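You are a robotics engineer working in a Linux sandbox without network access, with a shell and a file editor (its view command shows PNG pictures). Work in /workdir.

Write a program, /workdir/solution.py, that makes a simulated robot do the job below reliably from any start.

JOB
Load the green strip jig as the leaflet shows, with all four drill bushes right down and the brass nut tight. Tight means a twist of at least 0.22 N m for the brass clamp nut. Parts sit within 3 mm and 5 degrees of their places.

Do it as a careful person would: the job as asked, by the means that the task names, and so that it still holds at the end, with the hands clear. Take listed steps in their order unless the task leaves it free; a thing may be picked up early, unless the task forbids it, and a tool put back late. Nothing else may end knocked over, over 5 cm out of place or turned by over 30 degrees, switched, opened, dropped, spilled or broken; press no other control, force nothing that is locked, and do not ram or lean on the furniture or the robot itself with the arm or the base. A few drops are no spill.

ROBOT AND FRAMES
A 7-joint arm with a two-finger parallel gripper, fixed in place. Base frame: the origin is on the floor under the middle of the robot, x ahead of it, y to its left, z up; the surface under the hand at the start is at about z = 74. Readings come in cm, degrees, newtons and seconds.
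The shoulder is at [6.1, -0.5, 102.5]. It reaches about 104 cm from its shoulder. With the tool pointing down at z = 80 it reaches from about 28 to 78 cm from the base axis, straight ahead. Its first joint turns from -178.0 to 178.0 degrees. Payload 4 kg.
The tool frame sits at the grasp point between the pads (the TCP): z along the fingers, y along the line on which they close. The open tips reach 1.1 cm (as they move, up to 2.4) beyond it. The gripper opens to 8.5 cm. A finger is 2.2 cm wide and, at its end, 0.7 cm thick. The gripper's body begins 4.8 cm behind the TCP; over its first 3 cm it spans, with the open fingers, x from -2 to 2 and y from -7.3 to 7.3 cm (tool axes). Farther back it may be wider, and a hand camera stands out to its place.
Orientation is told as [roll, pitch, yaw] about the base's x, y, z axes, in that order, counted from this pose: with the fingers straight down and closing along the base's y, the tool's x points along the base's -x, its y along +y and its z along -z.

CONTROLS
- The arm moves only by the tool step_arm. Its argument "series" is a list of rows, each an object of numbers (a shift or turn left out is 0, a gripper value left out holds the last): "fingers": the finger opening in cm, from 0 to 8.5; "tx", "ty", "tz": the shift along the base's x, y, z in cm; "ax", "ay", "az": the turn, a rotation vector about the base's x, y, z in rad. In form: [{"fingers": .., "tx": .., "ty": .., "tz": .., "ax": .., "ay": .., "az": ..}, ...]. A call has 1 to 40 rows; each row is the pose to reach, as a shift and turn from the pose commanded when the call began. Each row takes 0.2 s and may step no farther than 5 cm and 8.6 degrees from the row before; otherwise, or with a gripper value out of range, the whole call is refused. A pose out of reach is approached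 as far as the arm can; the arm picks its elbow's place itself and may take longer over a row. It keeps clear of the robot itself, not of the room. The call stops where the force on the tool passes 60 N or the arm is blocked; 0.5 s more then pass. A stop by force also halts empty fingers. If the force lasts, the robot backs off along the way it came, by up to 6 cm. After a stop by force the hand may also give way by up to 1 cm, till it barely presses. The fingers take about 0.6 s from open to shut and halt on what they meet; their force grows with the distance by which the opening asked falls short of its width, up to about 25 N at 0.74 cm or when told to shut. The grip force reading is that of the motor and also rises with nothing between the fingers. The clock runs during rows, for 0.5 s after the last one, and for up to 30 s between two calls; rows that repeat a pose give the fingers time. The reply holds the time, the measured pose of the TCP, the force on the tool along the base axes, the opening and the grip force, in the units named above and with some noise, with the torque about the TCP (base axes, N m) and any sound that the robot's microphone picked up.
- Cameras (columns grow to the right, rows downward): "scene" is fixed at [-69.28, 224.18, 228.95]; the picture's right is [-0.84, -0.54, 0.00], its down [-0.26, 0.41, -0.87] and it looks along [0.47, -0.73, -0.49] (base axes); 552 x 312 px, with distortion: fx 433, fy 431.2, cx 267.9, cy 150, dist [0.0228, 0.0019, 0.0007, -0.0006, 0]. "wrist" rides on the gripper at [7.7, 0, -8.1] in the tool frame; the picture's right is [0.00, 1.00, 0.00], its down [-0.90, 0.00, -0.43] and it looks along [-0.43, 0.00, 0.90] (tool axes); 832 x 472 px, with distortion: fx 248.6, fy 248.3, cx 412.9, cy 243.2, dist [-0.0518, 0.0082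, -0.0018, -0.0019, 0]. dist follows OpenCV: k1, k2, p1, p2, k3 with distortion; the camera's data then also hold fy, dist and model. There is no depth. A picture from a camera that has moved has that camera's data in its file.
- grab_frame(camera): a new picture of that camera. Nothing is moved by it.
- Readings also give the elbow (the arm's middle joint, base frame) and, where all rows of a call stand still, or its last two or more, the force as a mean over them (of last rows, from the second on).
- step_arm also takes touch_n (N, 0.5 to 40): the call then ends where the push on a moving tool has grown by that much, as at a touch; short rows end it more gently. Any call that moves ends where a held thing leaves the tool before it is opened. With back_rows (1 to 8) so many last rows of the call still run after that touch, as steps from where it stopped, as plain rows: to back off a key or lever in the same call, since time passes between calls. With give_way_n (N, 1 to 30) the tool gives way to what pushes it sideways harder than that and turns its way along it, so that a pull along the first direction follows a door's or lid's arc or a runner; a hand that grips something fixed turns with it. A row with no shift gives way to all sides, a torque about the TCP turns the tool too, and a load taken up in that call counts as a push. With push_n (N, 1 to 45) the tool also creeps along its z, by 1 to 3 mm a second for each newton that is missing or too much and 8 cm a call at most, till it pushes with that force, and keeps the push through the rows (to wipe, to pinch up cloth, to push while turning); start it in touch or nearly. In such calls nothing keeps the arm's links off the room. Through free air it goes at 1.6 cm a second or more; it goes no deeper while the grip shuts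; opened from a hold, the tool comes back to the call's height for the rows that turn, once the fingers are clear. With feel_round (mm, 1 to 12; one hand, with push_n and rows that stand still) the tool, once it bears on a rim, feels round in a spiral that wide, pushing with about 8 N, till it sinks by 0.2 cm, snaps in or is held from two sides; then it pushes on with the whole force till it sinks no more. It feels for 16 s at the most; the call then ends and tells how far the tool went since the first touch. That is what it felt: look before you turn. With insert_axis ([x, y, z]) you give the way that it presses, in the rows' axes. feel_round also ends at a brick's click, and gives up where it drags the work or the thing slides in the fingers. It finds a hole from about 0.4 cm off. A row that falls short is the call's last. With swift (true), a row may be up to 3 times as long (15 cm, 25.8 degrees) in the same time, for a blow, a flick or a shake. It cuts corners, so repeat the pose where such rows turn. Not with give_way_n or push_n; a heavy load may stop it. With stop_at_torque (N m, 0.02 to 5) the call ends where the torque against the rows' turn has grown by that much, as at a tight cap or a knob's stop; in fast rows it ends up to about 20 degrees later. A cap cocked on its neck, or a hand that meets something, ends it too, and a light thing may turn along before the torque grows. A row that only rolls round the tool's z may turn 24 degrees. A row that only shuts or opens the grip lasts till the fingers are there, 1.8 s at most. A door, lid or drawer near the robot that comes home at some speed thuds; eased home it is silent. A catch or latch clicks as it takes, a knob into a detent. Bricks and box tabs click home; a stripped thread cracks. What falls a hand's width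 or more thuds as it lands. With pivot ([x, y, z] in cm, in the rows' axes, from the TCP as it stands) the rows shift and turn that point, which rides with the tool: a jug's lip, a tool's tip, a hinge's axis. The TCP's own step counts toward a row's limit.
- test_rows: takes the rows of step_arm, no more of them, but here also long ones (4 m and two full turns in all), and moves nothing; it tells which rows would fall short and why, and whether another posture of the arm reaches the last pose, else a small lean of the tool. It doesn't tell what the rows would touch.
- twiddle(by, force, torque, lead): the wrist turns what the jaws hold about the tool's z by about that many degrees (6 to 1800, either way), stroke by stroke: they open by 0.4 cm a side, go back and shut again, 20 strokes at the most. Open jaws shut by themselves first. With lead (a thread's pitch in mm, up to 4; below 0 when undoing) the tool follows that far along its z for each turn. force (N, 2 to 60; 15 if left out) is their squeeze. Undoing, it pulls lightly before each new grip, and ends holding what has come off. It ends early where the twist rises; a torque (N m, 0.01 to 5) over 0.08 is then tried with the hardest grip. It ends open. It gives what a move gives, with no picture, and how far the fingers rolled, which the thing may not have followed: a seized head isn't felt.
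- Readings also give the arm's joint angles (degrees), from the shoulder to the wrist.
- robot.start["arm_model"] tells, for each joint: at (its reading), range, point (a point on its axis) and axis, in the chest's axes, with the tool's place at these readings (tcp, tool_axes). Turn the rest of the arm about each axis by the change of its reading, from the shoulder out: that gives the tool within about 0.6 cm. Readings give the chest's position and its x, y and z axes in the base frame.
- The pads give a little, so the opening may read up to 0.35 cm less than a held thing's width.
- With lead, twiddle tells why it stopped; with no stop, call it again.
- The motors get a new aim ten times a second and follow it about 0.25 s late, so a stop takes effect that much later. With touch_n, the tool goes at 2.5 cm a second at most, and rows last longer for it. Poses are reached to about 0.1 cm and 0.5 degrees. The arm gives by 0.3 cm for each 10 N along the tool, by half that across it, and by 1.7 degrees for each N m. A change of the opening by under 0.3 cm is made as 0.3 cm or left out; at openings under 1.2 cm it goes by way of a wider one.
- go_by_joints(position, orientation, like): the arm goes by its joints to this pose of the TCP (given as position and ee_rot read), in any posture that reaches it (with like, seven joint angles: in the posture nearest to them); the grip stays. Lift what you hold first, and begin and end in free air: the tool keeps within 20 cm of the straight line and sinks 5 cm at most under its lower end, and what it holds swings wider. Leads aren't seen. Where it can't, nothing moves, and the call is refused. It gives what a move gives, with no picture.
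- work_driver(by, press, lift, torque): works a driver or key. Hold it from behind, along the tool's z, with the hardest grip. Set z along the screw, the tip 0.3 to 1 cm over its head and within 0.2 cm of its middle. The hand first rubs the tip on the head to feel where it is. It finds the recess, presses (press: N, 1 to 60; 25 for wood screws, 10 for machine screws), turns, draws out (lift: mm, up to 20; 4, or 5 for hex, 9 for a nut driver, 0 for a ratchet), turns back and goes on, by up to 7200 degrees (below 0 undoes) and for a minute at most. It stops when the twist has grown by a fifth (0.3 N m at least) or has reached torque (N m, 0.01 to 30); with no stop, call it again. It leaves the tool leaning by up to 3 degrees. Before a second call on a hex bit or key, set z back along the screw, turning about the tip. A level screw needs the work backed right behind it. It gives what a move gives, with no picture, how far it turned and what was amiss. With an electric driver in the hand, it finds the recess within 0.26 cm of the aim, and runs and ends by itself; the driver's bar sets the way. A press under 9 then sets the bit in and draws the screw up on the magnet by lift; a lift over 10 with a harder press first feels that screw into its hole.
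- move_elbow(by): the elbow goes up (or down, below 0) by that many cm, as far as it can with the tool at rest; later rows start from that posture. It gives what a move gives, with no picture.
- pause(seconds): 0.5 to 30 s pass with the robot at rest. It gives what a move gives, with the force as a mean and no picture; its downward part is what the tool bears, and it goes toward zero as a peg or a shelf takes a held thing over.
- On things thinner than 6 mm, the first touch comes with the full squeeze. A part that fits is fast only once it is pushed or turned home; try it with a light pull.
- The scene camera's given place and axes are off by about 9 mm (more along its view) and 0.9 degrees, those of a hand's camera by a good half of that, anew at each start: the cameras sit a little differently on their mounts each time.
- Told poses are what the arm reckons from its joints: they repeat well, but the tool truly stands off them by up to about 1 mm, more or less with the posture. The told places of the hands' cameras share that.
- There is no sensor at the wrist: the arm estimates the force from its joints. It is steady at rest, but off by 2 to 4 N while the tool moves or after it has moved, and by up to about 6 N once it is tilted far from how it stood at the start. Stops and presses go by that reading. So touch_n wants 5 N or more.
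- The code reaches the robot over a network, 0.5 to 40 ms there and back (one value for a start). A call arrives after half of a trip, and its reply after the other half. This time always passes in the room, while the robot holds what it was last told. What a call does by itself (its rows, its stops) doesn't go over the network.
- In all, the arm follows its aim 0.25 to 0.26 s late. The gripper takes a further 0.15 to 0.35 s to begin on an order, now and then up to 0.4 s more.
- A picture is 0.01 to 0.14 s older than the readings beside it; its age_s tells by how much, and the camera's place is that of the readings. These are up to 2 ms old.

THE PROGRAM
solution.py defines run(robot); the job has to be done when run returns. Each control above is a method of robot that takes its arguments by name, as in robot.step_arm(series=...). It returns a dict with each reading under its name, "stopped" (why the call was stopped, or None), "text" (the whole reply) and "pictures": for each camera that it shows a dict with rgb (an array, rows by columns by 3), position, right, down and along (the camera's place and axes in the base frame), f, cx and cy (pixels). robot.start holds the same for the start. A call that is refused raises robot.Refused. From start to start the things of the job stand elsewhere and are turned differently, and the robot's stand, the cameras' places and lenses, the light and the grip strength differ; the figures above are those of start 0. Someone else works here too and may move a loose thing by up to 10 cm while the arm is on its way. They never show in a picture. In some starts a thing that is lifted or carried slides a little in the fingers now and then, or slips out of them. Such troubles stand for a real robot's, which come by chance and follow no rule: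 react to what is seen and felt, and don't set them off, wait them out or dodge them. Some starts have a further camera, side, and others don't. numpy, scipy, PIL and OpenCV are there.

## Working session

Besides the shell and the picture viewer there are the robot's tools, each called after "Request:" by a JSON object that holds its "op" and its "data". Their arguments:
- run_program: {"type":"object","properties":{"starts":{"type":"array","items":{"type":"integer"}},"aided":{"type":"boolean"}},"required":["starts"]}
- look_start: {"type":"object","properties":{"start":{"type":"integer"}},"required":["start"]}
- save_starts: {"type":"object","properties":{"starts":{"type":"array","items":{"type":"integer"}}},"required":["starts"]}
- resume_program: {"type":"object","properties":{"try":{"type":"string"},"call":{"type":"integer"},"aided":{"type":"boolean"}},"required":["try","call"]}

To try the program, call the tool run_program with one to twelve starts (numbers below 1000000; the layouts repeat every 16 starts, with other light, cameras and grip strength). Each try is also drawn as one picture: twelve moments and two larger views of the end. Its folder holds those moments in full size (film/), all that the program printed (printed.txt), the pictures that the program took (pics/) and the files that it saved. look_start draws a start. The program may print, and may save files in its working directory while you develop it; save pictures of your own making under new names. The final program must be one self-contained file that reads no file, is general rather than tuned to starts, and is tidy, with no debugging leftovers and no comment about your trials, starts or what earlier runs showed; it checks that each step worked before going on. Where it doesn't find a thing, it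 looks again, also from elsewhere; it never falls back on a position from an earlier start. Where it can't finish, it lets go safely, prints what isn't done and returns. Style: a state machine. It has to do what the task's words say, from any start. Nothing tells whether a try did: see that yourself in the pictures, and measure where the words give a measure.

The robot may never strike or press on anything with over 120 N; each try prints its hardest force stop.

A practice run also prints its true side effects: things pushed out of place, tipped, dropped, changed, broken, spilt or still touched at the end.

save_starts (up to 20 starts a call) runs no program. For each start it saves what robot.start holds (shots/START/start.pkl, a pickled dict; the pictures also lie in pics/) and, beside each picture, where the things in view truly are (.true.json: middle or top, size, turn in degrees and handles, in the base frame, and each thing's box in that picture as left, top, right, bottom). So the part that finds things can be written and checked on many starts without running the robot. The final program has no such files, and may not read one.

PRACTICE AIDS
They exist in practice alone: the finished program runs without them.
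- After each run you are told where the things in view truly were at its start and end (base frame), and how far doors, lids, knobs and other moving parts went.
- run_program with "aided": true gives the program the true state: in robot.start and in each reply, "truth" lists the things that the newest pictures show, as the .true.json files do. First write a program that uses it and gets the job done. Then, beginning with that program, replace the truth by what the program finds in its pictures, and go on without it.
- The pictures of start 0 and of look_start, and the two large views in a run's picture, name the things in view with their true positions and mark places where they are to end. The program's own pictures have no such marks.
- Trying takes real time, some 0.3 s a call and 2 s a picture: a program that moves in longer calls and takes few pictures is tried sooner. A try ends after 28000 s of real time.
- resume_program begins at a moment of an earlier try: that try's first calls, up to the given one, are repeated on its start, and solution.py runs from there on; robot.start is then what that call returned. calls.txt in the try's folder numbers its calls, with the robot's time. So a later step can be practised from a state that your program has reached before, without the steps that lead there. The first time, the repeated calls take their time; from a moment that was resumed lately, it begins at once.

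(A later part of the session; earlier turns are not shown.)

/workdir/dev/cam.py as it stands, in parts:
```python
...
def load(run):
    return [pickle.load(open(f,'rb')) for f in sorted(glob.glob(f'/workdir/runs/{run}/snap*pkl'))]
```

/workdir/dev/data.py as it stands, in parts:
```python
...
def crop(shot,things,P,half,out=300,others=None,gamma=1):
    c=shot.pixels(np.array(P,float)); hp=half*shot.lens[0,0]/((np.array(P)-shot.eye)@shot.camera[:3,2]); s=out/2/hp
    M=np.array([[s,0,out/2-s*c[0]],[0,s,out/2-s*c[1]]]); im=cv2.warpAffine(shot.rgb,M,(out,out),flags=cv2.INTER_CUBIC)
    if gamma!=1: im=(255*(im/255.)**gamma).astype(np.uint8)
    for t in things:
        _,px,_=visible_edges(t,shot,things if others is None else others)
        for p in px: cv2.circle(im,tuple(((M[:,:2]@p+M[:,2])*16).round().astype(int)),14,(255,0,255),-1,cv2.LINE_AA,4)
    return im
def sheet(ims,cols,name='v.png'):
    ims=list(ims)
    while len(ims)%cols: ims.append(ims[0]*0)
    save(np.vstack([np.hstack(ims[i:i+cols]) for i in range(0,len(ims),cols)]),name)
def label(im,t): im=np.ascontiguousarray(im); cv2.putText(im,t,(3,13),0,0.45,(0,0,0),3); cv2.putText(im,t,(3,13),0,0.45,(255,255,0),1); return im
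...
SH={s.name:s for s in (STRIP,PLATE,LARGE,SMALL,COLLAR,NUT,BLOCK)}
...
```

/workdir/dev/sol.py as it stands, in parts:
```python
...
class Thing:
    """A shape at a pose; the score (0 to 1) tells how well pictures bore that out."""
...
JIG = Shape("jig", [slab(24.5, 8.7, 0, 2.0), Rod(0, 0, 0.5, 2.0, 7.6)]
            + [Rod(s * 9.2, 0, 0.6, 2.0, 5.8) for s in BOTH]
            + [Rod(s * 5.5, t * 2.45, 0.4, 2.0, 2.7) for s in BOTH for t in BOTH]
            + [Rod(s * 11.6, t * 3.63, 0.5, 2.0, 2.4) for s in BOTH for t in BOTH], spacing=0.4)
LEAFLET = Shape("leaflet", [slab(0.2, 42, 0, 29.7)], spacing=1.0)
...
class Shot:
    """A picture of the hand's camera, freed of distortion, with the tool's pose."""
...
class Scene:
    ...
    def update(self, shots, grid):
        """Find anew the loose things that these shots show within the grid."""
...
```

```bash
cd /workdir/runs/011_start0; cut -c1-330 log.txt | grep -v STATE | cut -c1-250
```

```text
c10 p4 ORIENT 74.26 <jig [65.78, 10.09, 78.06] y90.0 t0.0 s0.51> <leaflet [87.93, 12.28, 87.54] y-9.1 t29.0 s0.65>
c35 p16 SURVEY 74.06 [<leaflet [88.08, 12.22, 87.35] y-9.1 t29.0 s0.70> <jig [65.9, 10.01, 77.86] y89.9 t0.0 s0.48> <steel strip [54.16, 31.01, 74.66] y28.1 t0.0 s0.67> <blue plate [74.25, 45.47, 74.76] y18.9 t0.0 s0.63> <bush block [70.9, -16.93, 75
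c35 p16 GRIP <steel strip [54.16, 31.01, 74.66] y28.1 t0.0 s0.67> [57.28, 32.77, 76.56, -4.7, 0.0] 5.80 0.30 True
c39 p17 AIM True <steel strip [54.2, 31.0, 74.66] y28.1 t0.0 s0.67> [0.03, -0.01, 0.0][0.0, 0.0, 0.0]
c41 p17 DOWN None [-0.01, -0.04, -0.01][0.0, 0.0, -0.1]
c43 p17 SHUT 3.99 24.80 [-0.90 -0.10 1.50] [-0.03, 0.04, 0.03][0.1, 0.0, -0.0]
c44 p18 HELD0 <steel strip [54.16, 31.03, 74.66] y-151.9 t0.0 s0.61> [-0.01, 0.01, 0.03][-0.1, -0.0, -0.0]
c44 p18 SEE 0.64 0.63 0.65
c44 p18 HELD0free [-0.0, 0.0, -0.01][-0.0, 0.1, 0.0]
c48 p19 SEE 0.47 0.60 0.61
c48 p19 HELD1 0.61 [-0.01, -0.0, -0.08][-0.0, 0.6, -0.0] 3.99 [-0.15 -0.07 0.00]
c48 p19 JIG 0.54 [0.12, -0.01, 0.25][0.0, 0.0, 0.3]
c52 p19 LOWER stopped in row 8: the force on the tool changed by as much as was asked; the commanded pose now lies on the row's line, as far along as the tool got [0.06, -0.03, 0.02][-0.3, 0.2, 0.1] [-0.80 -0.30 -3.30] [0.13 -0.10 -0.08] 3.99
c56 p20 PLACED <steel strip [66.0, 9.99, 76.88] y-90.1 t0.0 s0.62> [0.1, -0.03, 0.22][0.0, 0.0, -0.0]
c56 p20 GRIP <blue plate [74.25, 45.47, 74.76] y18.9 t0.0 s0.63> [78.89, 34.27, 76.77, -15.34, 16.0] 5.80 3.09 True
c60 p21 AIM True <blue plate [74.31, 45.46, 74.76] y18.7 t0.0 s0.63> [0.05, -0.01, 0.0][0.0, 0.0, -0.2]
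c62 p21 DOWN None [-0.04, -0.02, 0.1][-0.1, -0.0, -0.3]
c64 p21 SHUT 3.99 24.90 [-2.10 -0.60 0.70] [0.04, 0.04, -0.06][0.2, 0.2, 0.0]
c65 p22 HELD0 <blue plate [74.24, 45.46, 74.76] y-161.3 t0.0 s0.58> [-0.09, 0.01, -0.1][-0.2, 0.1, -0.0]
c65 p22 SEE 0.50 0.53 0.58
c65 p22 HELD0free [-0.09, -0.0, -0.1][-0.0, 0.0, 0.0]
c69 p23 SEE 0.51 0.56 0.58
c69 p23 HELD1 0.58 [0.04, -0.0, 0.13][0.0, 0.8, 0.0] 3.99 [0.19 -0.05 0.05]
c69 p23 JIG 0.59 [0.08, 0.04, 0.27][0.0, 0.0, -0.1]
c72 p23 LOWER stopped in row 36: the force on the tool changed by as much as was asked; the commanded pose now lies on the row's line, as far along as the tool got [0.04, 0.06, 0.02][-0.2, 0.2, 0.1] [-0.30 2.40 -2.80] [-0.05 -0.13 0.07] 3.99
c76 p24 PLACED <blue plate [65.97, 9.98, 77.94] y90.0 t0.0 s0.61> [0.08, -0.04, -0.02][0.0, 0.0, 0.1]
c76 p24 GRIP <large bush [55.92, -1.63, 75.36] y0.1 t0.0 s0.60> [49.95, -1.87, 78.07, 31.97, 0.0] 4.19 0.29 True
c80 p25 AIM True <large bush [55.94, -1.64, 75.36] y0.1 t0.0 s0.60> [0.02, -0.0, 0.0][0.0, 0.0, -0.0]
c82 p25 DOWN None [0.01, -0.04, 0.01][0.0, 0.0, -0.3]
c84 p25 SHUT 2.31 24.90 [-0.30 0.40 0.50] [0.01, 0.01, 0.08][-0.1, 0.2, 0.0]
c85 p26 HELD0 <large bush [55.94, -1.63, 75.36] y-149.9 t0.0 s0.50> [-0.01, -0.01, 0.08][-0.0, 0.2, -0.0]
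c85 p26 SEE 0.42 0.56 0.56
c85 p26 HELD0free [0.02, 0.0, 0.14][0.0, 3.4, 0.0]
c89 p27 SEE 0.45 0.54 0.54
c89 p27 HELD1 0.54 [-0.23, 0.0, 0.2][-0.0, -1.9, -0.0] 2.31 [0.01 -0.11 -0.16]
c89 p27 JIG 0.58 [0.09, 0.01, 0.27][0.0, 0.0, 0.1]
c89 p27 SLID
c92 p28 SEE 0.52 0.53 0.54
c92 p28 HELD1 0.54 [-0.0, -0.0, 0.01][0.0, -0.1, -0.0] 2.31 [-0.01 -0.04 -0.04]
c92 p28 JIG 0.58 [0.08, -0.02, 0.26][0.0, 0.0, 0.1]
c95 p28 LOWER stopped in row 12: the force on the tool changed by as much as was asked; the commanded pose now lies on the row's line, as far along as the tool got [0.1, -0.03, 1.12][-0.1, 0.1, -0.4] [-1.80 -0.80 0.40] [0.05 -0.18 0.06] 2.31
c96 p28 LOWER stopped in row 5: the force on the tool changed by as much as was asked; the commanded pose now lies on the row's line, as far along as the tool got [0.1, 0.06, 1.18][0.1, -0.1, -0.4] [-1.90 -0.50 1.30] [0.15 -0.26 0.10] 2.31
c97 p28 FEEL stopped in row 3: it sank and bears again, or is held from two sides; the commanded pose is now the measured one [0.01, -0.16, -0.21][-0.4, 0.0, -0.4] time: 197.1; position: [65.9, 3.77, 81.35]; ee_rot: [0.0, 1.3, -90.5]; wrist_force: [0
c98 p28 LOWER None [0.01, -0.16, -0.22][-0.4, -0.1, -0.4] [-1.20 0.40 4.30] [0.06 -0.18 0.02] 2.31
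c102 p29 PLACED <large bush [65.9, 3.77, 78.46] y-90.1 t0.0 s0.68> [0.02, -0.06, -0.1][0.0, 0.0, 0.0]
c102 p29 GRIP <large bush [70.9, -15.15, 75.96] y-90.0 t0.0 s0.62> [66.65, -13.15, 78.67, 43.13, 0.0] 4.19 0.25 True
c106 p30 AIM True <large bush [70.92, -15.17, 75.96] y-90.0 t0.0 s0.62> [0.01, -0.02, 0.0][0.0, 0.0, 0.0]
c108 p30 DOWN None [0.01, 0.02, -0.03][0.2, 0.1, 0.1]
c110 p30 SHUT 2.41 24.70 [0.20 0.40 0.00] [-0.04, -0.01, 0.02][0.2, 0.0, 0.1]
c111 p31 HELD0 <large bush [70.94, -15.17, 75.96] y-150.0 t0.0 s0.44> [0.05, 0.03, 0.02][-0.2, -0.1, 0.1]
c111 p31 SEE 0.35 0.41 0.45
c111 p31 HELD0free [0.86, -0.0, -0.73][-0.0, 4.1, -0.0]
c115 p32 SEE 0.42 0.52 0.52
c115 p32 HELD1 0.52 [-0.25, -0.0, 0.3][0.0, 1.9, -0.0] 2.41 [0.07 -0.03 -0.07]
c115 p32 JIG 0.48 [0.09, -0.01, 0.24][0.0, 0.0, 0.2]
c115 p32 SLID
c118 p33 SEE 0.50 0.50 0.51
c118 p33 HELD1 0.51 [0.0, 0.0, 0.0][0.0, 0.1, -0.0] 2.41 [-0.07 -0.16 -0.01]
c118 p33 JIG 0.46 [0.11, -0.04, 0.22][0.0, 0.0, 0.2]
c121 p33 LOWER stopped in row 11: the force on the tool changed by as much as was asked; the commanded pose now lies on the row's line, as far along as the tool got [0.01, -0.07, 1.0][-0.4, -0.0, 0.0] [-0.70 0.00 1.50] [-0.12 -0.20 0.07] 2.41
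c122 p33 LOWER stopped in row 5: the force on the tool changed by as much as was asked; the commanded pose now lies on the row's line, as far along as the tool got [0.03, -0.02, 1.03][-0.4, -0.0, 0.0] [-0.70 -0.20 1.50] [-0.08 -0.24 0.07] 2.41
c123 p33 FEEL stopped in row 3: it sank and bears again, or is held from two sides; the commanded pose is now the measured one [-0.01, -0.26, -0.25][-0.3, -0.3, 0.5] time: 241.7; position: [65.89, 16.3, 81.33]; ee_rot: [0.1, -2.1, -89.5]; wrist_force
c124 p33 LOWER None [-0.01, -0.26, -0.26][-0.3, -0.3, 0.5] [-1.40 0.50 3.20] [-0.04 -0.17 0.02] 2.41
c128 p34 PLACED <large bush [65.89, 16.19, 78.48] y-90.1 t0.0 s0.69> [-0.02, -0.03, -0.08][0.0, 0.0, 0.0]
c128 p34 GRIP <small bush [65.16, -20.08, 75.36] y0.0 t0.0 s0.46> [62.48, -18.75, 78.09, 3.76, 0.0] 3.76 0.28 True
c132 p35 AIM True <small bush [65.24, -20.15, 75.36] y0.1 t0.0 s0.46> [0.07, -0.06, 0.0][0.0, 0.0, 0.0]
c134 p35 DOWN None [-0.01, 0.03, 0.01][0.2, 0.1, 0.2]
c136 p35 SHUT 2.01 24.80 [-0.60 0.50 0.10] [-0.02, 0.03, 0.02][-0.1, -0.2, -0.4]
c137 p36 HELD0 <small bush [65.27, -20.12, 75.36] y165.2 t0.0 s0.41> [0.03, -0.02, 0.02][0.1, -0.2, -0.5]
c137 p36 SEE 0.35 0.51 0.51
c137 p36 HELD0free [-0.05, -0.0, -0.14][-0.0, -4.1, -0.0]
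c141 p37 SEE 0.32 0.43 0.43
c141 p37 HELD1 0.43 [0.06, -0.0, -0.25][-0.0, -2.8, 0.0] 2.01 [-0.07 -0.12 -0.07]
c141 p37 JIG 0.58 [0.09, -0.03, 0.26][0.0, 0.0, 0.2]
c141 p37 SLID
c144 p38 SEE 0.35 0.34 0.39
c144 p38 HELD1 0.39 [-0.41, -0.0, 0.68][0.0, 2.7, -0.0] 2.01 [-0.02 -0.09 -0.05]
c144 p38 JIG 0.55 [0.08, -0.02, 0.29][0.0, 0.0, 0.2]
c144 p38 SLID
c147 p39 SEE 0.39 0.44 0.44
c147 p39 HELD1 0.44 [0.4, -0.0, -0.67][-0.0, -2.7, 0.0] 2.01 [0.04 -0.27 -0.06]
c147 p39 JIG 0.55 [0.08, -0.02, 0.29][0.0, 0.0, 0.1]
c147 p39 SLID
c150 p40 SEE 0.34 0.38 0.38
c150 p40 HELD1 0.38 [0.09, -0.0, -0.02][0.0, 1.6, -0.0] 2.01 [0.02 -0.03 -0.06]
c150 p40 JIG 0.57 [0.1, -0.01, 0.29][0.0, 0.0, 0.2]
c153 p40 LOWER stopped in row 16: the force on the tool changed by as much as was asked; the commanded pose now lies on the row's line, as far along as the tool got [-0.01, 0.1, 0.33][-0.2, -0.2, -0.0] [1.40 1.50 0.40] [-0.12 0.12 0.12] 2.01
c154 p40 LOWER stopped in row 6: the force on the tool changed by as much as was asked; the commanded pose now lies on the row's line, as far along as the tool got [-0.01, 0.1, 0.33][-0.2, -0.2, -0.0] [1.10 1.40 0.10] [-0.12 0.11 0.11] 2.01
c155 p40 FEEL None [0.12, 0.32, 0.24][-1.8, 1.0, 1.8] time: 306.9; position: [66.02, 6.75, 81.3]; ee_rot: [-0.9, 1.2, -88.8]; wrist_force: [-5.9, -6.4, 7.9]; mean force: [-2.19, 0.15, 7.35]; ft_torque: [-0.2, 0.05, -0.14]; grip_width: 2.01; grip_forc
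c156 p40 LOWER stopped in row 6: the force on the tool changed by as much as was asked; the commanded pose now lies on the row's line, as far along as the tool got [0.11, 0.28, 0.21][-1.7, 1.0, 1.0] [-0.80 -0.20 -1.50] [0.02 -0.07 -0.14] 2.01
c157 p40 FEEL stopped in row 3: it sank and bears again, or is held from two sides; the commanded pose is now the measured one [-0.08, 0.21, 0.21][-1.2, -0.8, 1.8] time: 315.8; position: [65.82, 6.64, 81.27]; ee_rot: [0.9, 1.8, -88.8]; wrist_force: [
c161 p41 SEE 0.21 0.38 0.40
c161 p41 HELD1 0.40 [0.35, 0.0, -0.54][-0.0, 0.1, 0.0] 2.01 [0.01 0.07 -0.03]
c161 p41 JIG 0.56 [0.08, -0.01, 0.27][0.0, 0.0, 0.2]
c161 p41 SLID
c164 p42 SEE 0.35 0.35 0.40
c164 p42 HELD1 0.40 [-0.5, -0.0, 0.55][-0.0, -0.9, 0.0] 2.01 [0.02 -0.14 0.03]
c164 p42 JIG 0.55 [0.07, -0.01, 0.25][0.0, 0.0, 0.2]
c164 p42 SLID
c167 p43 SEE 0.37 0.40 0.40
c167 p43 HELD1 0.40 [0.2, 0.0, -0.19][0.0, 0.8, -0.0] 2.01 [0.02 -0.22 -0.09]
c167 p43 JIG 0.49 [0.09, -0.14, 0.3][0.0, 0.0, 0.2]
c167 p43 SLID
c170 p44 SEE 0.35 0.35 0.38
c170 p44 HELD1 0.38 [-0.26, 0.0, 0.22][-0.0, -1.4, -0.0] 2.01 [0.02 -0.09 -0.01]
c170 p44 JIG 0.57 [0.1, -0.01, 0.29][0.0, 0.0, 0.2]
c170 p44 SLID
c173 p45 SEE 0.35 0.36 0.37
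c173 p45 HELD1 0.37 [0.12, -0.0, -0.11][0.0, 0.6, 0.0] 2.01 [0.18 -0.07 -0.10]
c173 p45 JIG 0.50 [0.09, -0.15, 0.27][0.0, 0.0, 0.2]
c176 p45 LOWER stopped in row 18: the force on the tool changed by as much as was asked; the commanded pose now lies on the row's line, as far along as the tool got [0.01, 0.0, 0.16][-0.1, 0.0, 0.3] [-1.80 0.70 -0.30] [-0.01 -0.18 -0.12] 2.01
c177 p45 LOWER stopped in row 5: the force on the tool changed by as much as was asked; the commanded pose now lies on the row's line, as far along as the tool got [0.01, 0.0, 0.16][-0.1, 0.0, 0.3] [-1.90 0.90 -0.50] [-0.02 -0.21 -0.12] 2.01
c178 p45 FEEL stopped in row 3: it sank and bears again, or is held from two sides; the commanded pose is now the measured one [0.07, 0.18, 0.05][-1.0, 1.0, 0.2] time: 358.5; position: [65.97, 6.72, 81.16]; ee_rot: [-0.9, 3.3, -90.5]; wrist_force: [-
c179 p45 LOWER stopped in row 6: the force on the tool changed by as much as was asked; the commanded pose now lies on the row's line, as far along as the tool got [0.08, 0.18, 0.05][-1.0, 1.0, 0.2] [-1.50 -0.10 0.00] [-0.07 -0.15 -0.01] 2.01
c183 p46 PLACED <small bush [66.02, 6.97, 79.07] y-90.1 t0.0 s0.56> [0.13, 0.26, 0.5][0.0, 0.0, 0.0]
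c183 p46 GRIP <small bush [62.62, -27.93, 75.36] y0.1 t0.0 s0.41> [63.14, -26.25, 78.09, 41.31, 0.0] 3.76 0.26 True
c187 p47 AIM True <small bush [62.73, -27.98, 75.36] y0.0 t0.0 s0.41> [0.11, -0.05, 0.0][0.0, 0.0, -0.0]
c189 p47 DOWN None [0.03, 0.07, 0.03][-0.2, 0.3, -0.2]
c191 p47 SHUT 2.01 24.90 [-0.40 0.20 0.00] [-0.0, -0.01, 0.03][0.1, -0.2, -0.2]
c192 p48 HELD0 <small bush [62.75, -28.03, 75.36] y-165.0 t0.0 s0.38> [-0.01, 0.05, 0.03][0.0, -0.2, -0.2]
c192 p48 SEE 0.34 0.51 0.51
c192 p48 HELD0free [-0.08, 0.0, -0.14][0.0, -4.2, -0.0]
c196 p49 SEE 0.33 0.47 0.47
c196 p49 HELD1 0.47 [-0.02, -0.0, -0.21][0.0, -3.2, -0.0] 2.01 [0.02 -0.24 0.02]
c196 p49 JIG 0.51 [0.1, 0.07, 0.29][0.0, 0.0, 0.3]
c196 p49 SLID
c199 p50 SEE 0.46 0.46 0.46
c199 p50 HELD1 0.46 [-0.02, 0.0, 0.03][0.0, -0.0, -0.0] 2.01 [0.21 -0.06 0.02]
c199 p50 JIG 0.54 [0.09, 0.05, 0.28][0.0, 0.0, 0.3]
c202 p50 LOWER stopped in row 17: the force on the tool changed by as much as was asked; the commanded pose now lies on the row's line, as far along as the tool got [0.03, -0.0, 0.3][0.3, 0.2, -0.3] [-0.20 0.80 2.00] [0.05 -0.26 0.05] 2.01
c203 p50 LOWER stopped in row 6: the force on the tool changed by as much as was asked; the commanded pose now lies on the row's line, as far along as the tool got [0.03, 0.02, 0.29][0.3, 0.2, -0.3] [-0.30 0.30 1.50] [0.17 -0.24 0.08] 2.01
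c204 p50 FEEL None [0.23, 0.17, 0.13][-1.1, 1.6, -0.8] time: 417.9; position: [66.09, 13.28, 81.24]; ee_rot: [-1.6, 2.3, -91.2]; wrist_force: [-8.3, -2.2, 8.4]; mean force: [-1.72, 0.08, 7.62]; ft_torque: [-0.09, 0.17, 0.01]; grip_width: 1.95; grip_f
c205 p50 LOWER stopped in row 5: the force on the tool changed by as much as was asked; the commanded pose now lies on the row's line, as far along as the tool got [0.21, 0.12, 0.12][-0.9, 1.4, -0.3] [-0.80 0.00 0.10] [0.08 0.01 0.07] 1.95
c209 p51 PLACED <small bush [66.03, 13.49, 79.02] y-90.1 t0.0 s0.61> [0.12, 0.17, 0.46][0.0, 0.0, 0.0]
c209 p51 GRIP <collar [80.44, -20.3, 74.76] y-0.1 t0.0 s0.58> [76.88, -15.25, 76.95, 0.14, 16.0] 4.60 2.27 True
c213 p52 AIM True <collar [80.42, -20.31, 74.76] y-0.1 t0.0 s0.58> [-0.02, -0.01, 0.0][0.0, 0.0, 0.0]
c215 p52 DOWN None [0.05, -0.02, -0.04][-0.1, -0.5, 0.1]
c217 p52 SHUT 2.81 24.90 [-1.20 1.00 -0.60] [0.0, 0.02, 0.05][0.1, 0.2, -0.3]
c218 p53 HELD0 <collar [80.47, -20.27, 74.76] y164.9 t0.0 s0.46> [0.03, -0.02, 0.06][0.1, 0.2, -0.3]
c218 p53 SEE 0.35 0.49 0.49
c218 p53 HELD0free [0.13, -0.0, -0.04][-0.0, 0.2, 0.0]
c222 p54 SEE 0.57 0.57 0.57
c222 p54 HELD1 0.57 [-0.07, 0.0, 0.08][0.0, 1.1, 0.0] 2.81 [0.11 -0.09 -0.01]
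c222 p54 JIG 0.52 [0.1, -0.04, 0.26][0.0, 0.0, 0.2]
c225 p54 LOWER stopped in row 30: the force on the tool changed by as much as was asked; the commanded pose now lies on the row's line, as far along as the tool got [0.05, -0.01, 0.05][-0.2, 0.3, -0.4] [-1.10 0.80 -0.40] [-0.04 -0.12 0.02] 2.81
c229 p55 PLACED <collar [65.94, 9.95, 79.37] y-90.1 t0.0 s0.71> [0.05, -0.06, 0.01][0.0, 0.0, 0.0]
c229 p55 GRIP <brass nut [48.11, -19.99, 74.96] y0.1 t0.0 s0.61> [46.62, -25.39, 76.93, 10.49, 0.0] 5.19 0.27 True
c233 p56 AIM True <brass nut [48.13, -20.01, 74.96] y0.1 t0.0 s0.61> [0.02, -0.02, 0.0][0.0, 0.0, -0.0]
c235 p56 DOWN None [0.01, 0.03, 0.04][-0.2, -0.1, -0.1]
c237 p56 SHUT 3.27 24.80 [-0.90 -0.10 0.10] [0.01, 0.01, 0.04][0.1, 0.2, -0.1]
c238 p57 HELD0 <brass nut [48.12, -20.02, 74.96] y165.3 t0.0 s0.54> [-0.02, 0.03, 0.04][-0.1, 0.2, -0.3]
c238 p57 SEE 0.53 0.60 0.61
c238 p57 HELD0free [-0.1, 0.0, 0.08][-0.0, -1.9, -0.0]
c242 p58 SEE 0.46 0.59 0.59
c242 p58 HELD1 0.59 [-0.31, 0.0, 0.23][-0.0, -3.8, -0.0] 3.27 [0.11 -0.24 0.02]
c242 p58 JIG 0.50 [0.11, 0.02, 0.26][0.0, 0.0, 0.2]
c242 p58 SLID
c245 p59 SEE 0.62 0.61 0.61
c245 p59 HELD1 0.61 [0.05, -0.0, -0.04][-0.0, 0.4, 0.0] 3.27 [0.11 -0.36 -0.07]
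c245 p59 JIG 0.48 [0.12, 0.01, 0.27][0.0, 0.0, 0.3]
c248 p59 LOWER stopped in row 11: the force on the tool changed by as much as was asked; the commanded pose now lies on the row's line, as far along as the tool got [-0.06, 0.0, 0.56][0.1, 0.1, 0.0] [-0.70 -0.20 0.70] [0.04 -0.07 0.02] 3.27
c249 p59 LOWER stopped in row 6: the force on the tool changed by as much as was asked; the commanded pose now lies on the row's line, as far along as the tool got [-0.06, 0.0, 0.56][0.1, 0.1, 0.0] [-0.90 -0.50 1.10] [0.06 -0.06 0.05] 3.27
c250 p59 FEEL stopped in row 3: it sank and bears again, or is held from two sides; the commanded pose is now the measured one [0.06, -0.25, -0.21][0.1, -0.2, 0.3] time: 500.7; position: [65.93, 9.89, 83.85]; ee_rot: [0.1, 3.7, -90.1]; wrist_force: [
c251 p59 LOWER None [0.07, -0.25, -0.21][-0.0, -0.2, 0.3] [-0.90 -0.70 3.10] [0.09 0.00 -0.04] 3.27
c255 p60 PLACED <brass nut [65.96, 10.13, 82.07] y-90.1 t0.0 s0.60> [0.07, 0.11, 0.26][0.0, 0.0, 0.0]
c262 p60 TWIDDLE 1500 None 990.00 6 [0.07, 0.01, -0.41][-1.0, -0.0, 90.0]
c269 p62 NUT 0.64 [0.02, 0.02, 6.6][0.0, 0.0, 0.0]
c276 p62 TWIDDLE 1500 the force on the tool passed its limit at 60 N (the readings are from after the stop); the commanded pose is now the measured one 0.00 0 [-2.61, 2.03, -1.54][-2.5, -1.4, -116.1]
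c283 p64 NUT 0.66 [0.06, -0.0, 6.41][0.0, 0.0, 0.0]
c290 p64 TWIDDLE 1335.50 None 990.00 6 [0.04, -0.01, -0.52][0.5, -0.1, 89.6]
c297 p66 NUT 0.64 [0.02, 0.01, 6.19][0.0, 0.0, 0.0]
c304 p66 TWIDDLE 821.62 the force on the tool passed its limit at 60 N (the readings are from after the stop); the commanded pose is now the measured one 0.00 0 [-3.27, 1.74, -2.43][-3.1, 1.6, -118.1]
c311 p68 NUT 0.65 [0.08, -0.0, 5.99][0.0, 0.0, 0.0]
```

View /workdir/runs/011_start0/film.png

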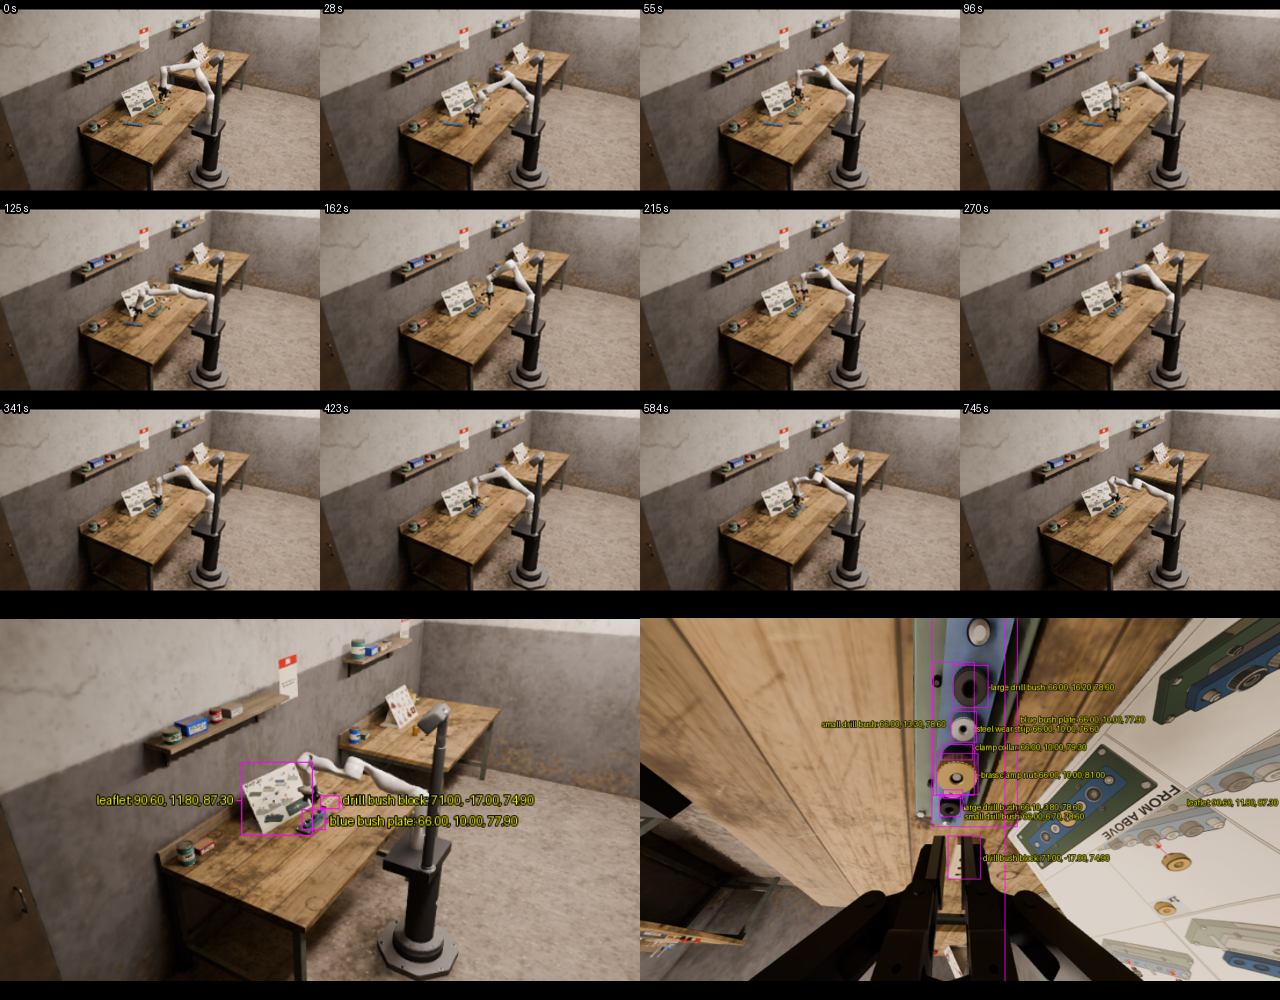

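```bash
cd /workdir/runs/011_start0; grep -E '^(26[0-4]|27[4-7]|289|290|30[345]) ' moves.txt | sed -e 's/chest position.*//' -e 's/mean force[^;]*;//' | cut -c1-480; sed -n '258,264p;274,278p' calls.txt
```

```text
260 step_arm 12 {'touch_n': 6.0} time: 516.5; position: [65.88, 10.05, 83.7]; ee_rot: [-0.2, -0.2, -85.6]; wrist_force: [0.3, 1.3, -0.1]; ft_torque: [-0.14, -0.06, 0.16]; grip_width: 4.85; grip_force: 0.1; joint angles: [0.7, 52.9, -19.2, 65.2, 17.0, 64.7, 74.4]; elbow: [39.39, -0.22, 128.0]; joints allow a turn about the tool's z of: [290.0, -120.0]; 
261 step_arm 4 {} time: 517.8; position: [65.87, 10.06, 83.8]; ee_rot: [0.3, 0.1, -85.6]; wrist_force: [-0.4, 0.6, -0.2]; ft_torque: [0.0, -0.14, 0.12]; grip_width: 4.85; grip_force: 0.1; joint angles: [0.4, 52.5, -19.3, 65.9, 16.9, 63.9, 74.4]; elbow: [39.29, -0.3, 128.31]; joints allow a turn about the tool's z of: [290.0, -120.0]; 
262 twiddle 0 {'by': 1500, 'force': 15, 'torque': 0.3, 'lead': 1.5} time: 584.2; position: [65.97, 10.02, 83.32]; ee_rot: [-0.7, -0.6, 4.5]; wrist_force: [-0.4, -0.8, -0.2];  ft_torque: [0.15, -0.05, -0.05]; grip_width: 5.05; grip_force: 0.1; joint angles: [28.6, 55.5, 41.3, 67.9, -35.1, 68.0, -163.3]; elbow: [36.99, 16.11, 126.01]; 
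263 step_arm 6 {} time: 585.9; position: [65.92, 9.96, 85.28]; ee_rot: [-0.7, -0.6, 4.5]; wrist_force: [-0.2, -0.4, -0.6]; ft_torque: [-0.05, -0.1, -0.07]; grip_width: 5.05; grip_force: 0.1; joint angles: [28.6, 54.1, 41.8, 67.0, -34.3, 70.2, -163.9]; elbow: [36.49, 15.79, 126.79]; joints allow a turn about the tool's z of: [20.0, -360.0]; 
264 step_arm 6 {} time: 587.6; position: [65.93, 10.02, 89.79]; ee_rot: [-0.7, -0.6, 4.5]; wrist_force: [0.5, -0.5, -1.1]; ft_torque: [0.11, -0.07, -0.18]; grip_width: 5.05; grip_force: 0.1; joint angles: [28.5, 51.4, 42.8, 63.4, -32.6, 75.7, -165.5]; elbow: [35.39, 15.21, 128.4]; joints allow a turn about the tool's z of: [10.0, -360.0]; 
274 step_arm 24 {'touch_n': 6.0} time: 601.6; position: [65.58, 10.38, 83.47]; ee_rot: [-0.8, -3.2, -24.9]; wrist_force: [-0.2, 0.8, 0.0]; ft_torque: [-0.14, -0.11, 0.16]; grip_width: 4.72; grip_force: 0.0; joint angles: [42.5, 80.7, 99.3, 71.8, -83.5, 98.3, -174.1]; elbow: [37.49, 27.22, 108.71]; joints allow a turn about the tool's z of: [0.0, -350.0]; 
275 step_arm 12 {} time: 602.5; position: [65.54, 10.46, 83.46]; ee_rot: [-0.5, -2.9, -25.9]; wrist_force: [-0.4, 0.3, 0.3]; ft_torque: [-0.05, -0.19, 0.05]; grip_width: 4.72; grip_force: 0.0; joint angles: [42.2, 81.9, 101.4, 71.7, -85.5, 100.4, -175.1]; elbow: [37.79, 27.1, 107.79]; out of reach, approached as far as the arm can: row 2 (row 2: joint 7 at its end (1 is at the shoulder); short by 0.2 cm and 5.0 degrees); joints allow a turn about the tool's z of: [0.0, -350.0
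276 twiddle 0 {'by': 1500, 'force': 15, 'torque': 0.3, 'lead': 1.5} time: 612.5; position: [63.29, 12.04, 81.94]; ee_rot: [2.4, -0.3, 158.4]; wrist_force: [-0.4, 0.4, -0.7]; ft_torque: [-0.1, -0.05, -0.02]; grip_width: 5.15; grip_force: 0.1; joint angles: [43.5, 70.9, 79.1, 72.3, -66.0, 86.0, 4.4]; elbow: [35.71, 26.78, 115.69]; 
277 step_arm 6 {} time: 614.3; position: [63.35, 12.04, 83.92]; ee_rot: [2.4, -0.4, 158.4]; wrist_force: [0.1, -0.3, -1.1]; ft_torque: [0.23, 0.03, -0.08]; grip_width: 5.15; grip_force: 0.1; joint angles: [43.2, 69.1, 79.4, 71.1, -64.5, 87.6, 3.7]; elbow: [35.53, 26.29, 116.89]; joints allow a turn about the tool's z of: [180.0, -240.0]; 
289 step_arm 4 {} time: 636.5; position: [65.91, 10.01, 83.33]; ee_rot: [-0.1, 0.0, -85.7]; wrist_force: [-1.0, 0.7, -1.1]; ft_torque: [-0.03, -0.16, -0.02]; grip_width: 4.75; grip_force: 0.0; joint angles: [31.7, 58.8, 51.5, 67.3, -44.4, 73.2, 111.6]; elbow: [37.2, 18.39, 123.9]; joints allow a turn about the tool's z of: [300.0, -120.0]; 
290 twiddle 0 {'by': np.float64(1335.50470707273), 'force': 15, 'torque': 0.3, 'lead': 1.5} time: 702.6; position: [65.94, 10.0, 82.77]; ee_rot: [0.4, 0.2, 4.1]; wrist_force: [0.1, 0.9, -0.2];  ft_torque: [0.04, -0.13, 0.01]; grip_width: 5.05; grip_force: 0.0; joint angles: [29.0, 57.2, 44.5, 67.3, -39.1, 70.2, -161.3]; elbow: [37.51, 16.61, 124.9]; 
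303 step_arm 12 {} time: 720.8; position: [65.6, 10.3, 83.1]; ee_rot: [0.2, -2.4, -26.5]; wrist_force: [-0.4, 0.5, -1.0]; ft_torque: [0.01, -0.13, 0.01]; grip_width: 4.72; grip_force: 0.1; joint angles: [41.4, 83.4, 103.2, 71.8, -88.1, 102.2, -175.1]; elbow: [38.3, 26.7, 106.69]; out of reach, approached as far as the arm can: row 2 (row 2: joint 7 at its end (1 is at the shoulder); short by 0.1 cm and 5.0 degrees); joints allow a turn about the tool's z of: [0.0, -350.0]; 
304 twiddle 0 {'by': np.float64(821.6198168875712), 'force': 15, 'torque': 0.3, 'lead': 1.5} time: 731.2; position: [62.63, 11.75, 80.65]; ee_rot: [1.3, -2.6, 156.3]; wrist_force: [1.0, 0.6, -1.0]; ft_torque: [-0.02, 0.02, -0.06]; grip_width: 0.59; grip_force: 0.2; joint angles: [42.6, 73.4, 81.2, 72.9, -70.0, 89.3, 4.8]; elbow: [36.6, 26.6, 113.89]; 
305 step_arm 6 {} time: 732.9; position: [62.62, 11.76, 82.65]; ee_rot: [1.3, -2.7, 156.3]; wrist_force: [0.1, 0.4, -0.6]; ft_torque: [-0.06, -0.06, -0.01]; grip_width: 0.99; grip_force: 0.0; joint angles: [42.4, 71.5, 81.6, 71.9, -68.3, 90.6, 4.1]; elbow: [36.3, 26.22, 115.19]; joints allow a turn about the tool's z of: [180.0, -240.0]; 
258 512.0 s step_arm
259 513.6 s step_arm
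260 516.5 s step_arm
261 517.8 s step_arm
262 584.2 s twiddle
263 585.9 s step_arm
264 587.6 s step_arm
274 601.6 s step_arm
275 602.5 s step_arm
276 612.5 s twiddle
277 614.3 s step_arm
278 616.0 s step_arm
```

```bash
cd /workdir/dev; cat >> data.py <<'E'
SH.update({s.name:s for s in (JIG,LEAFLET)})
def unpack(L): return [Thing(SH[n],p,s) for n,p,s in L]
class Rec:
    def __init__(s,run):
        s.run=run; s.D=pickle.load(open(f'/workdir/runs/{run}/shots.pkl','rb')); s.mount=s.D[-1]['mount']
    def shot(s,p):
        "p: 1-based as in log"
        d=s.D[p-1]; pic=dict(d['pic']); pic['rgb']=cv2.imread(f"/workdir/runs/{s.run}/pics/{d['call']:03d}_wrist.png")[...,::-1]
        return Shot(pic,d['tool'],d['opening'],s.mount)
    def scene(s,p):
        b,f,se,lo=s.D[p-1]['scene']; sc=Scene(b,*unpack(f)); sc.seated=unpack(se); sc.loose=unpack(lo); return sc
    def held(s,p):
        h=unpack(s.D[p-1]['held'])[0]; return Thing(h.shape,s.D[p-1]['tool']@h.pose)
    def truth(s,p): return s.D[p-1]['truth']
E
cat > t12.py <<'E'
from data import *
R=Rec('011_start0'); ims=[]
for p in (26,27,36,37,53,54,57,58):
    s=R.shot(p); h=R.held(p)
    ims.append(label(crop(s,[h],h.middle,2.3,400,gamma=0.6),f'p{p}'))
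sheet(ims,4)
E
python3 t12.py; ls ../runs/011_start0/pics | head -8
```

```text
000_scene.json
000_scene.png
000_wrist.json
000_wrist.png
005_wrist.json
005_wrist.png
008_wrist.json
008_wrist.png[ WARN:0@0.333] global loadsave.cpp:275 findDecoder imread_('/workdir/runs/011_start0/pics/085_wrist.png'): can't open/read file: check file path/integrity
Traceback (most recent call last):
  File "/workdir/dev/t12.py", line 4, in <module>
    s=R.shot(p); h=R.held(p)
  File "/workdir/dev/data.py", line 65, in shot
    d=s.D[p-1]; pic=dict(d['pic']); pic['rgb']=cv2.imread(f"/workdir/runs/{s.run}/pics/{d['call']:03d}_wrist.png")[...,::-1]
                                               ~~~~~~~~~~~~~~~~~~~~~~~~~~~~~~~~~~~~~~~~~~~~~~~~~~~~~~~~~~~~~~~~~~~^^^^^^^^^^
TypeError: 'NoneType' object is not subscriptable
```

View /workdir/dev/v.png

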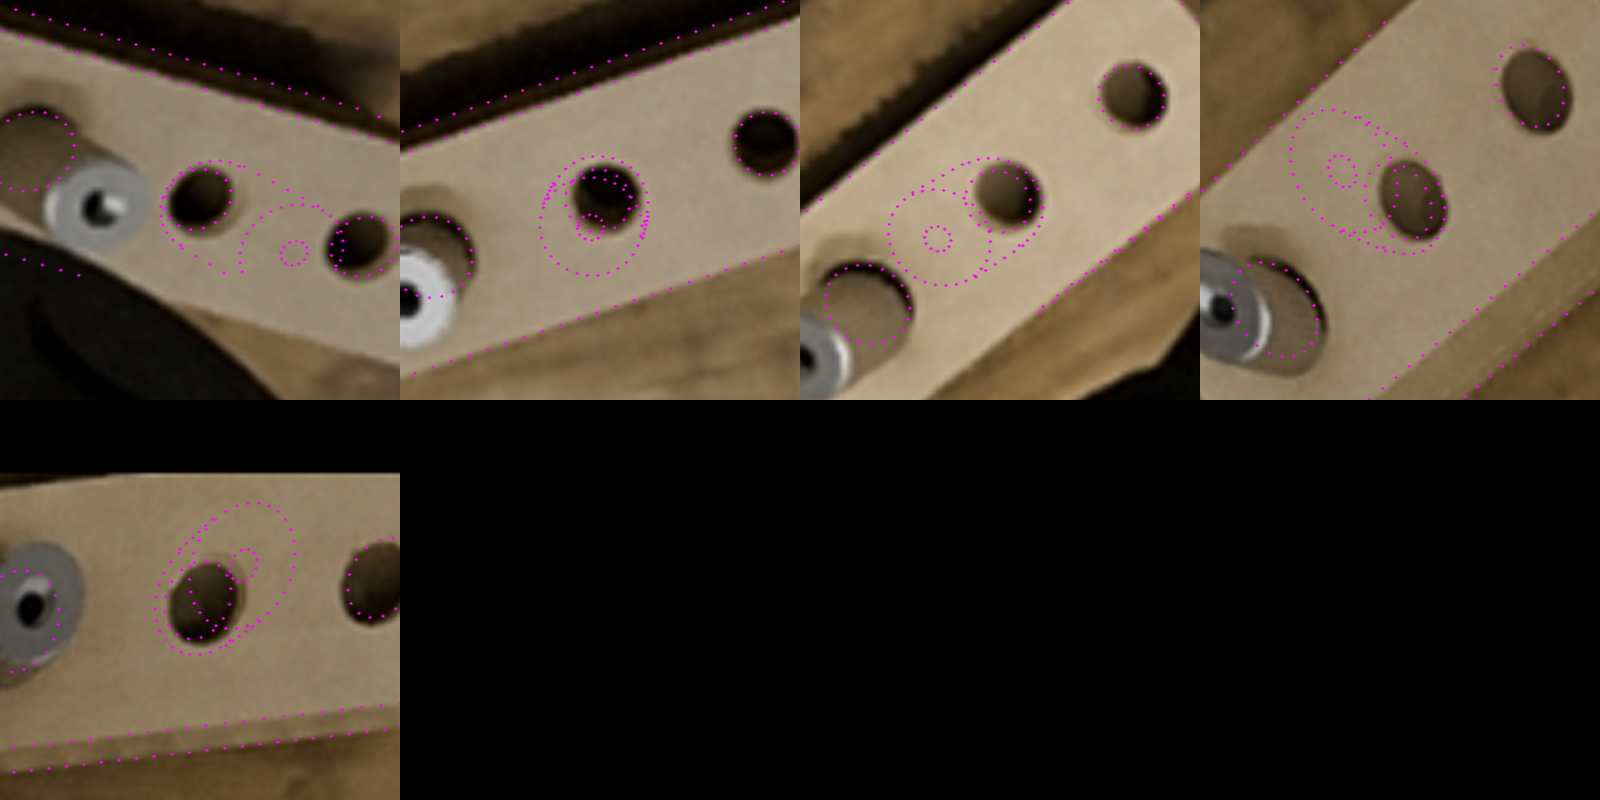

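```bash
cd /workdir/dev; ls ../runs/011_start0/pics | grep png | cut -c1-3 | tr '\n' ' '; python3 -c "
import pickle;D=pickle.load(open('/workdir/runs/011_start0/shots.pkl','rb'));print([d['call'] for d in D])"; head -12 ../runs/011_start0/calls.txt
```

```text
000 000 005 008 010 013 016 018 020 023 025 027 030 032 034 037 040 044 049 055 060 071 076 082 087 095 100 106 110 114 126 130 136 140 144 155 160 165 170 173 176 179 192 196 199 202 205 217 221 227 231 234 246 250 255 260 267 272 277 281 284 295 308 310 322 325 338 340 351 355 [4, 6, 8, 10, 12, 14, 16, 18, 20, 22, 24, 26, 28, 30, 32, 35, 39, 44, 48, 56, 60, 65, 69, 76, 80, 85, 89, 92, 102, 106, 111, 115, 118, 128, 132, 137, 141, 144, 147, 150, 161, 164, 167, 170, 173, 183, 187, 192, 196, 199, 209, 213, 218, 222, 229, 233, 238, 242, 245, 255, 267, 269, 280, 283, 295, 297, 308, 311]
1 2.1 s step_arm
2 9.8 s go_by_joints
3 13.4 s step_arm
4 13.4 s grab_frame
5 16.6 s step_arm
6 16.6 s grab_frame
7 19.2 s step_arm
8 19.2 s grab_frame
9 22.4 s step_arm
10 22.4 s grab_frame
11 28.4 s step_arm
12 28.4 s grab_frame
```

```bash
cd /workdir/dev; python3 - <<'E'
s=open('data.py').read()
s=s.replace('''cv2.imread(f"/workdir/runs/{s.run}/pics/{d['call']:03d}_wrist.png")''','''cv2.imread(s.files[p-1])''')
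s=s.replace("s.mount=s.D[-1]['mount']","s.mount=s.D[-1]['mount']; s.files=sorted(glob.glob(f'/workdir/runs/{run}/pics/*_wrist.png'),key=lambda f:int(os.path.basename(f).split('_')[0]))[-len(s.D):]")
open('data.py','w').write(s)
E
rm v.png; python3 t12.py
```

```text
(no output)
```

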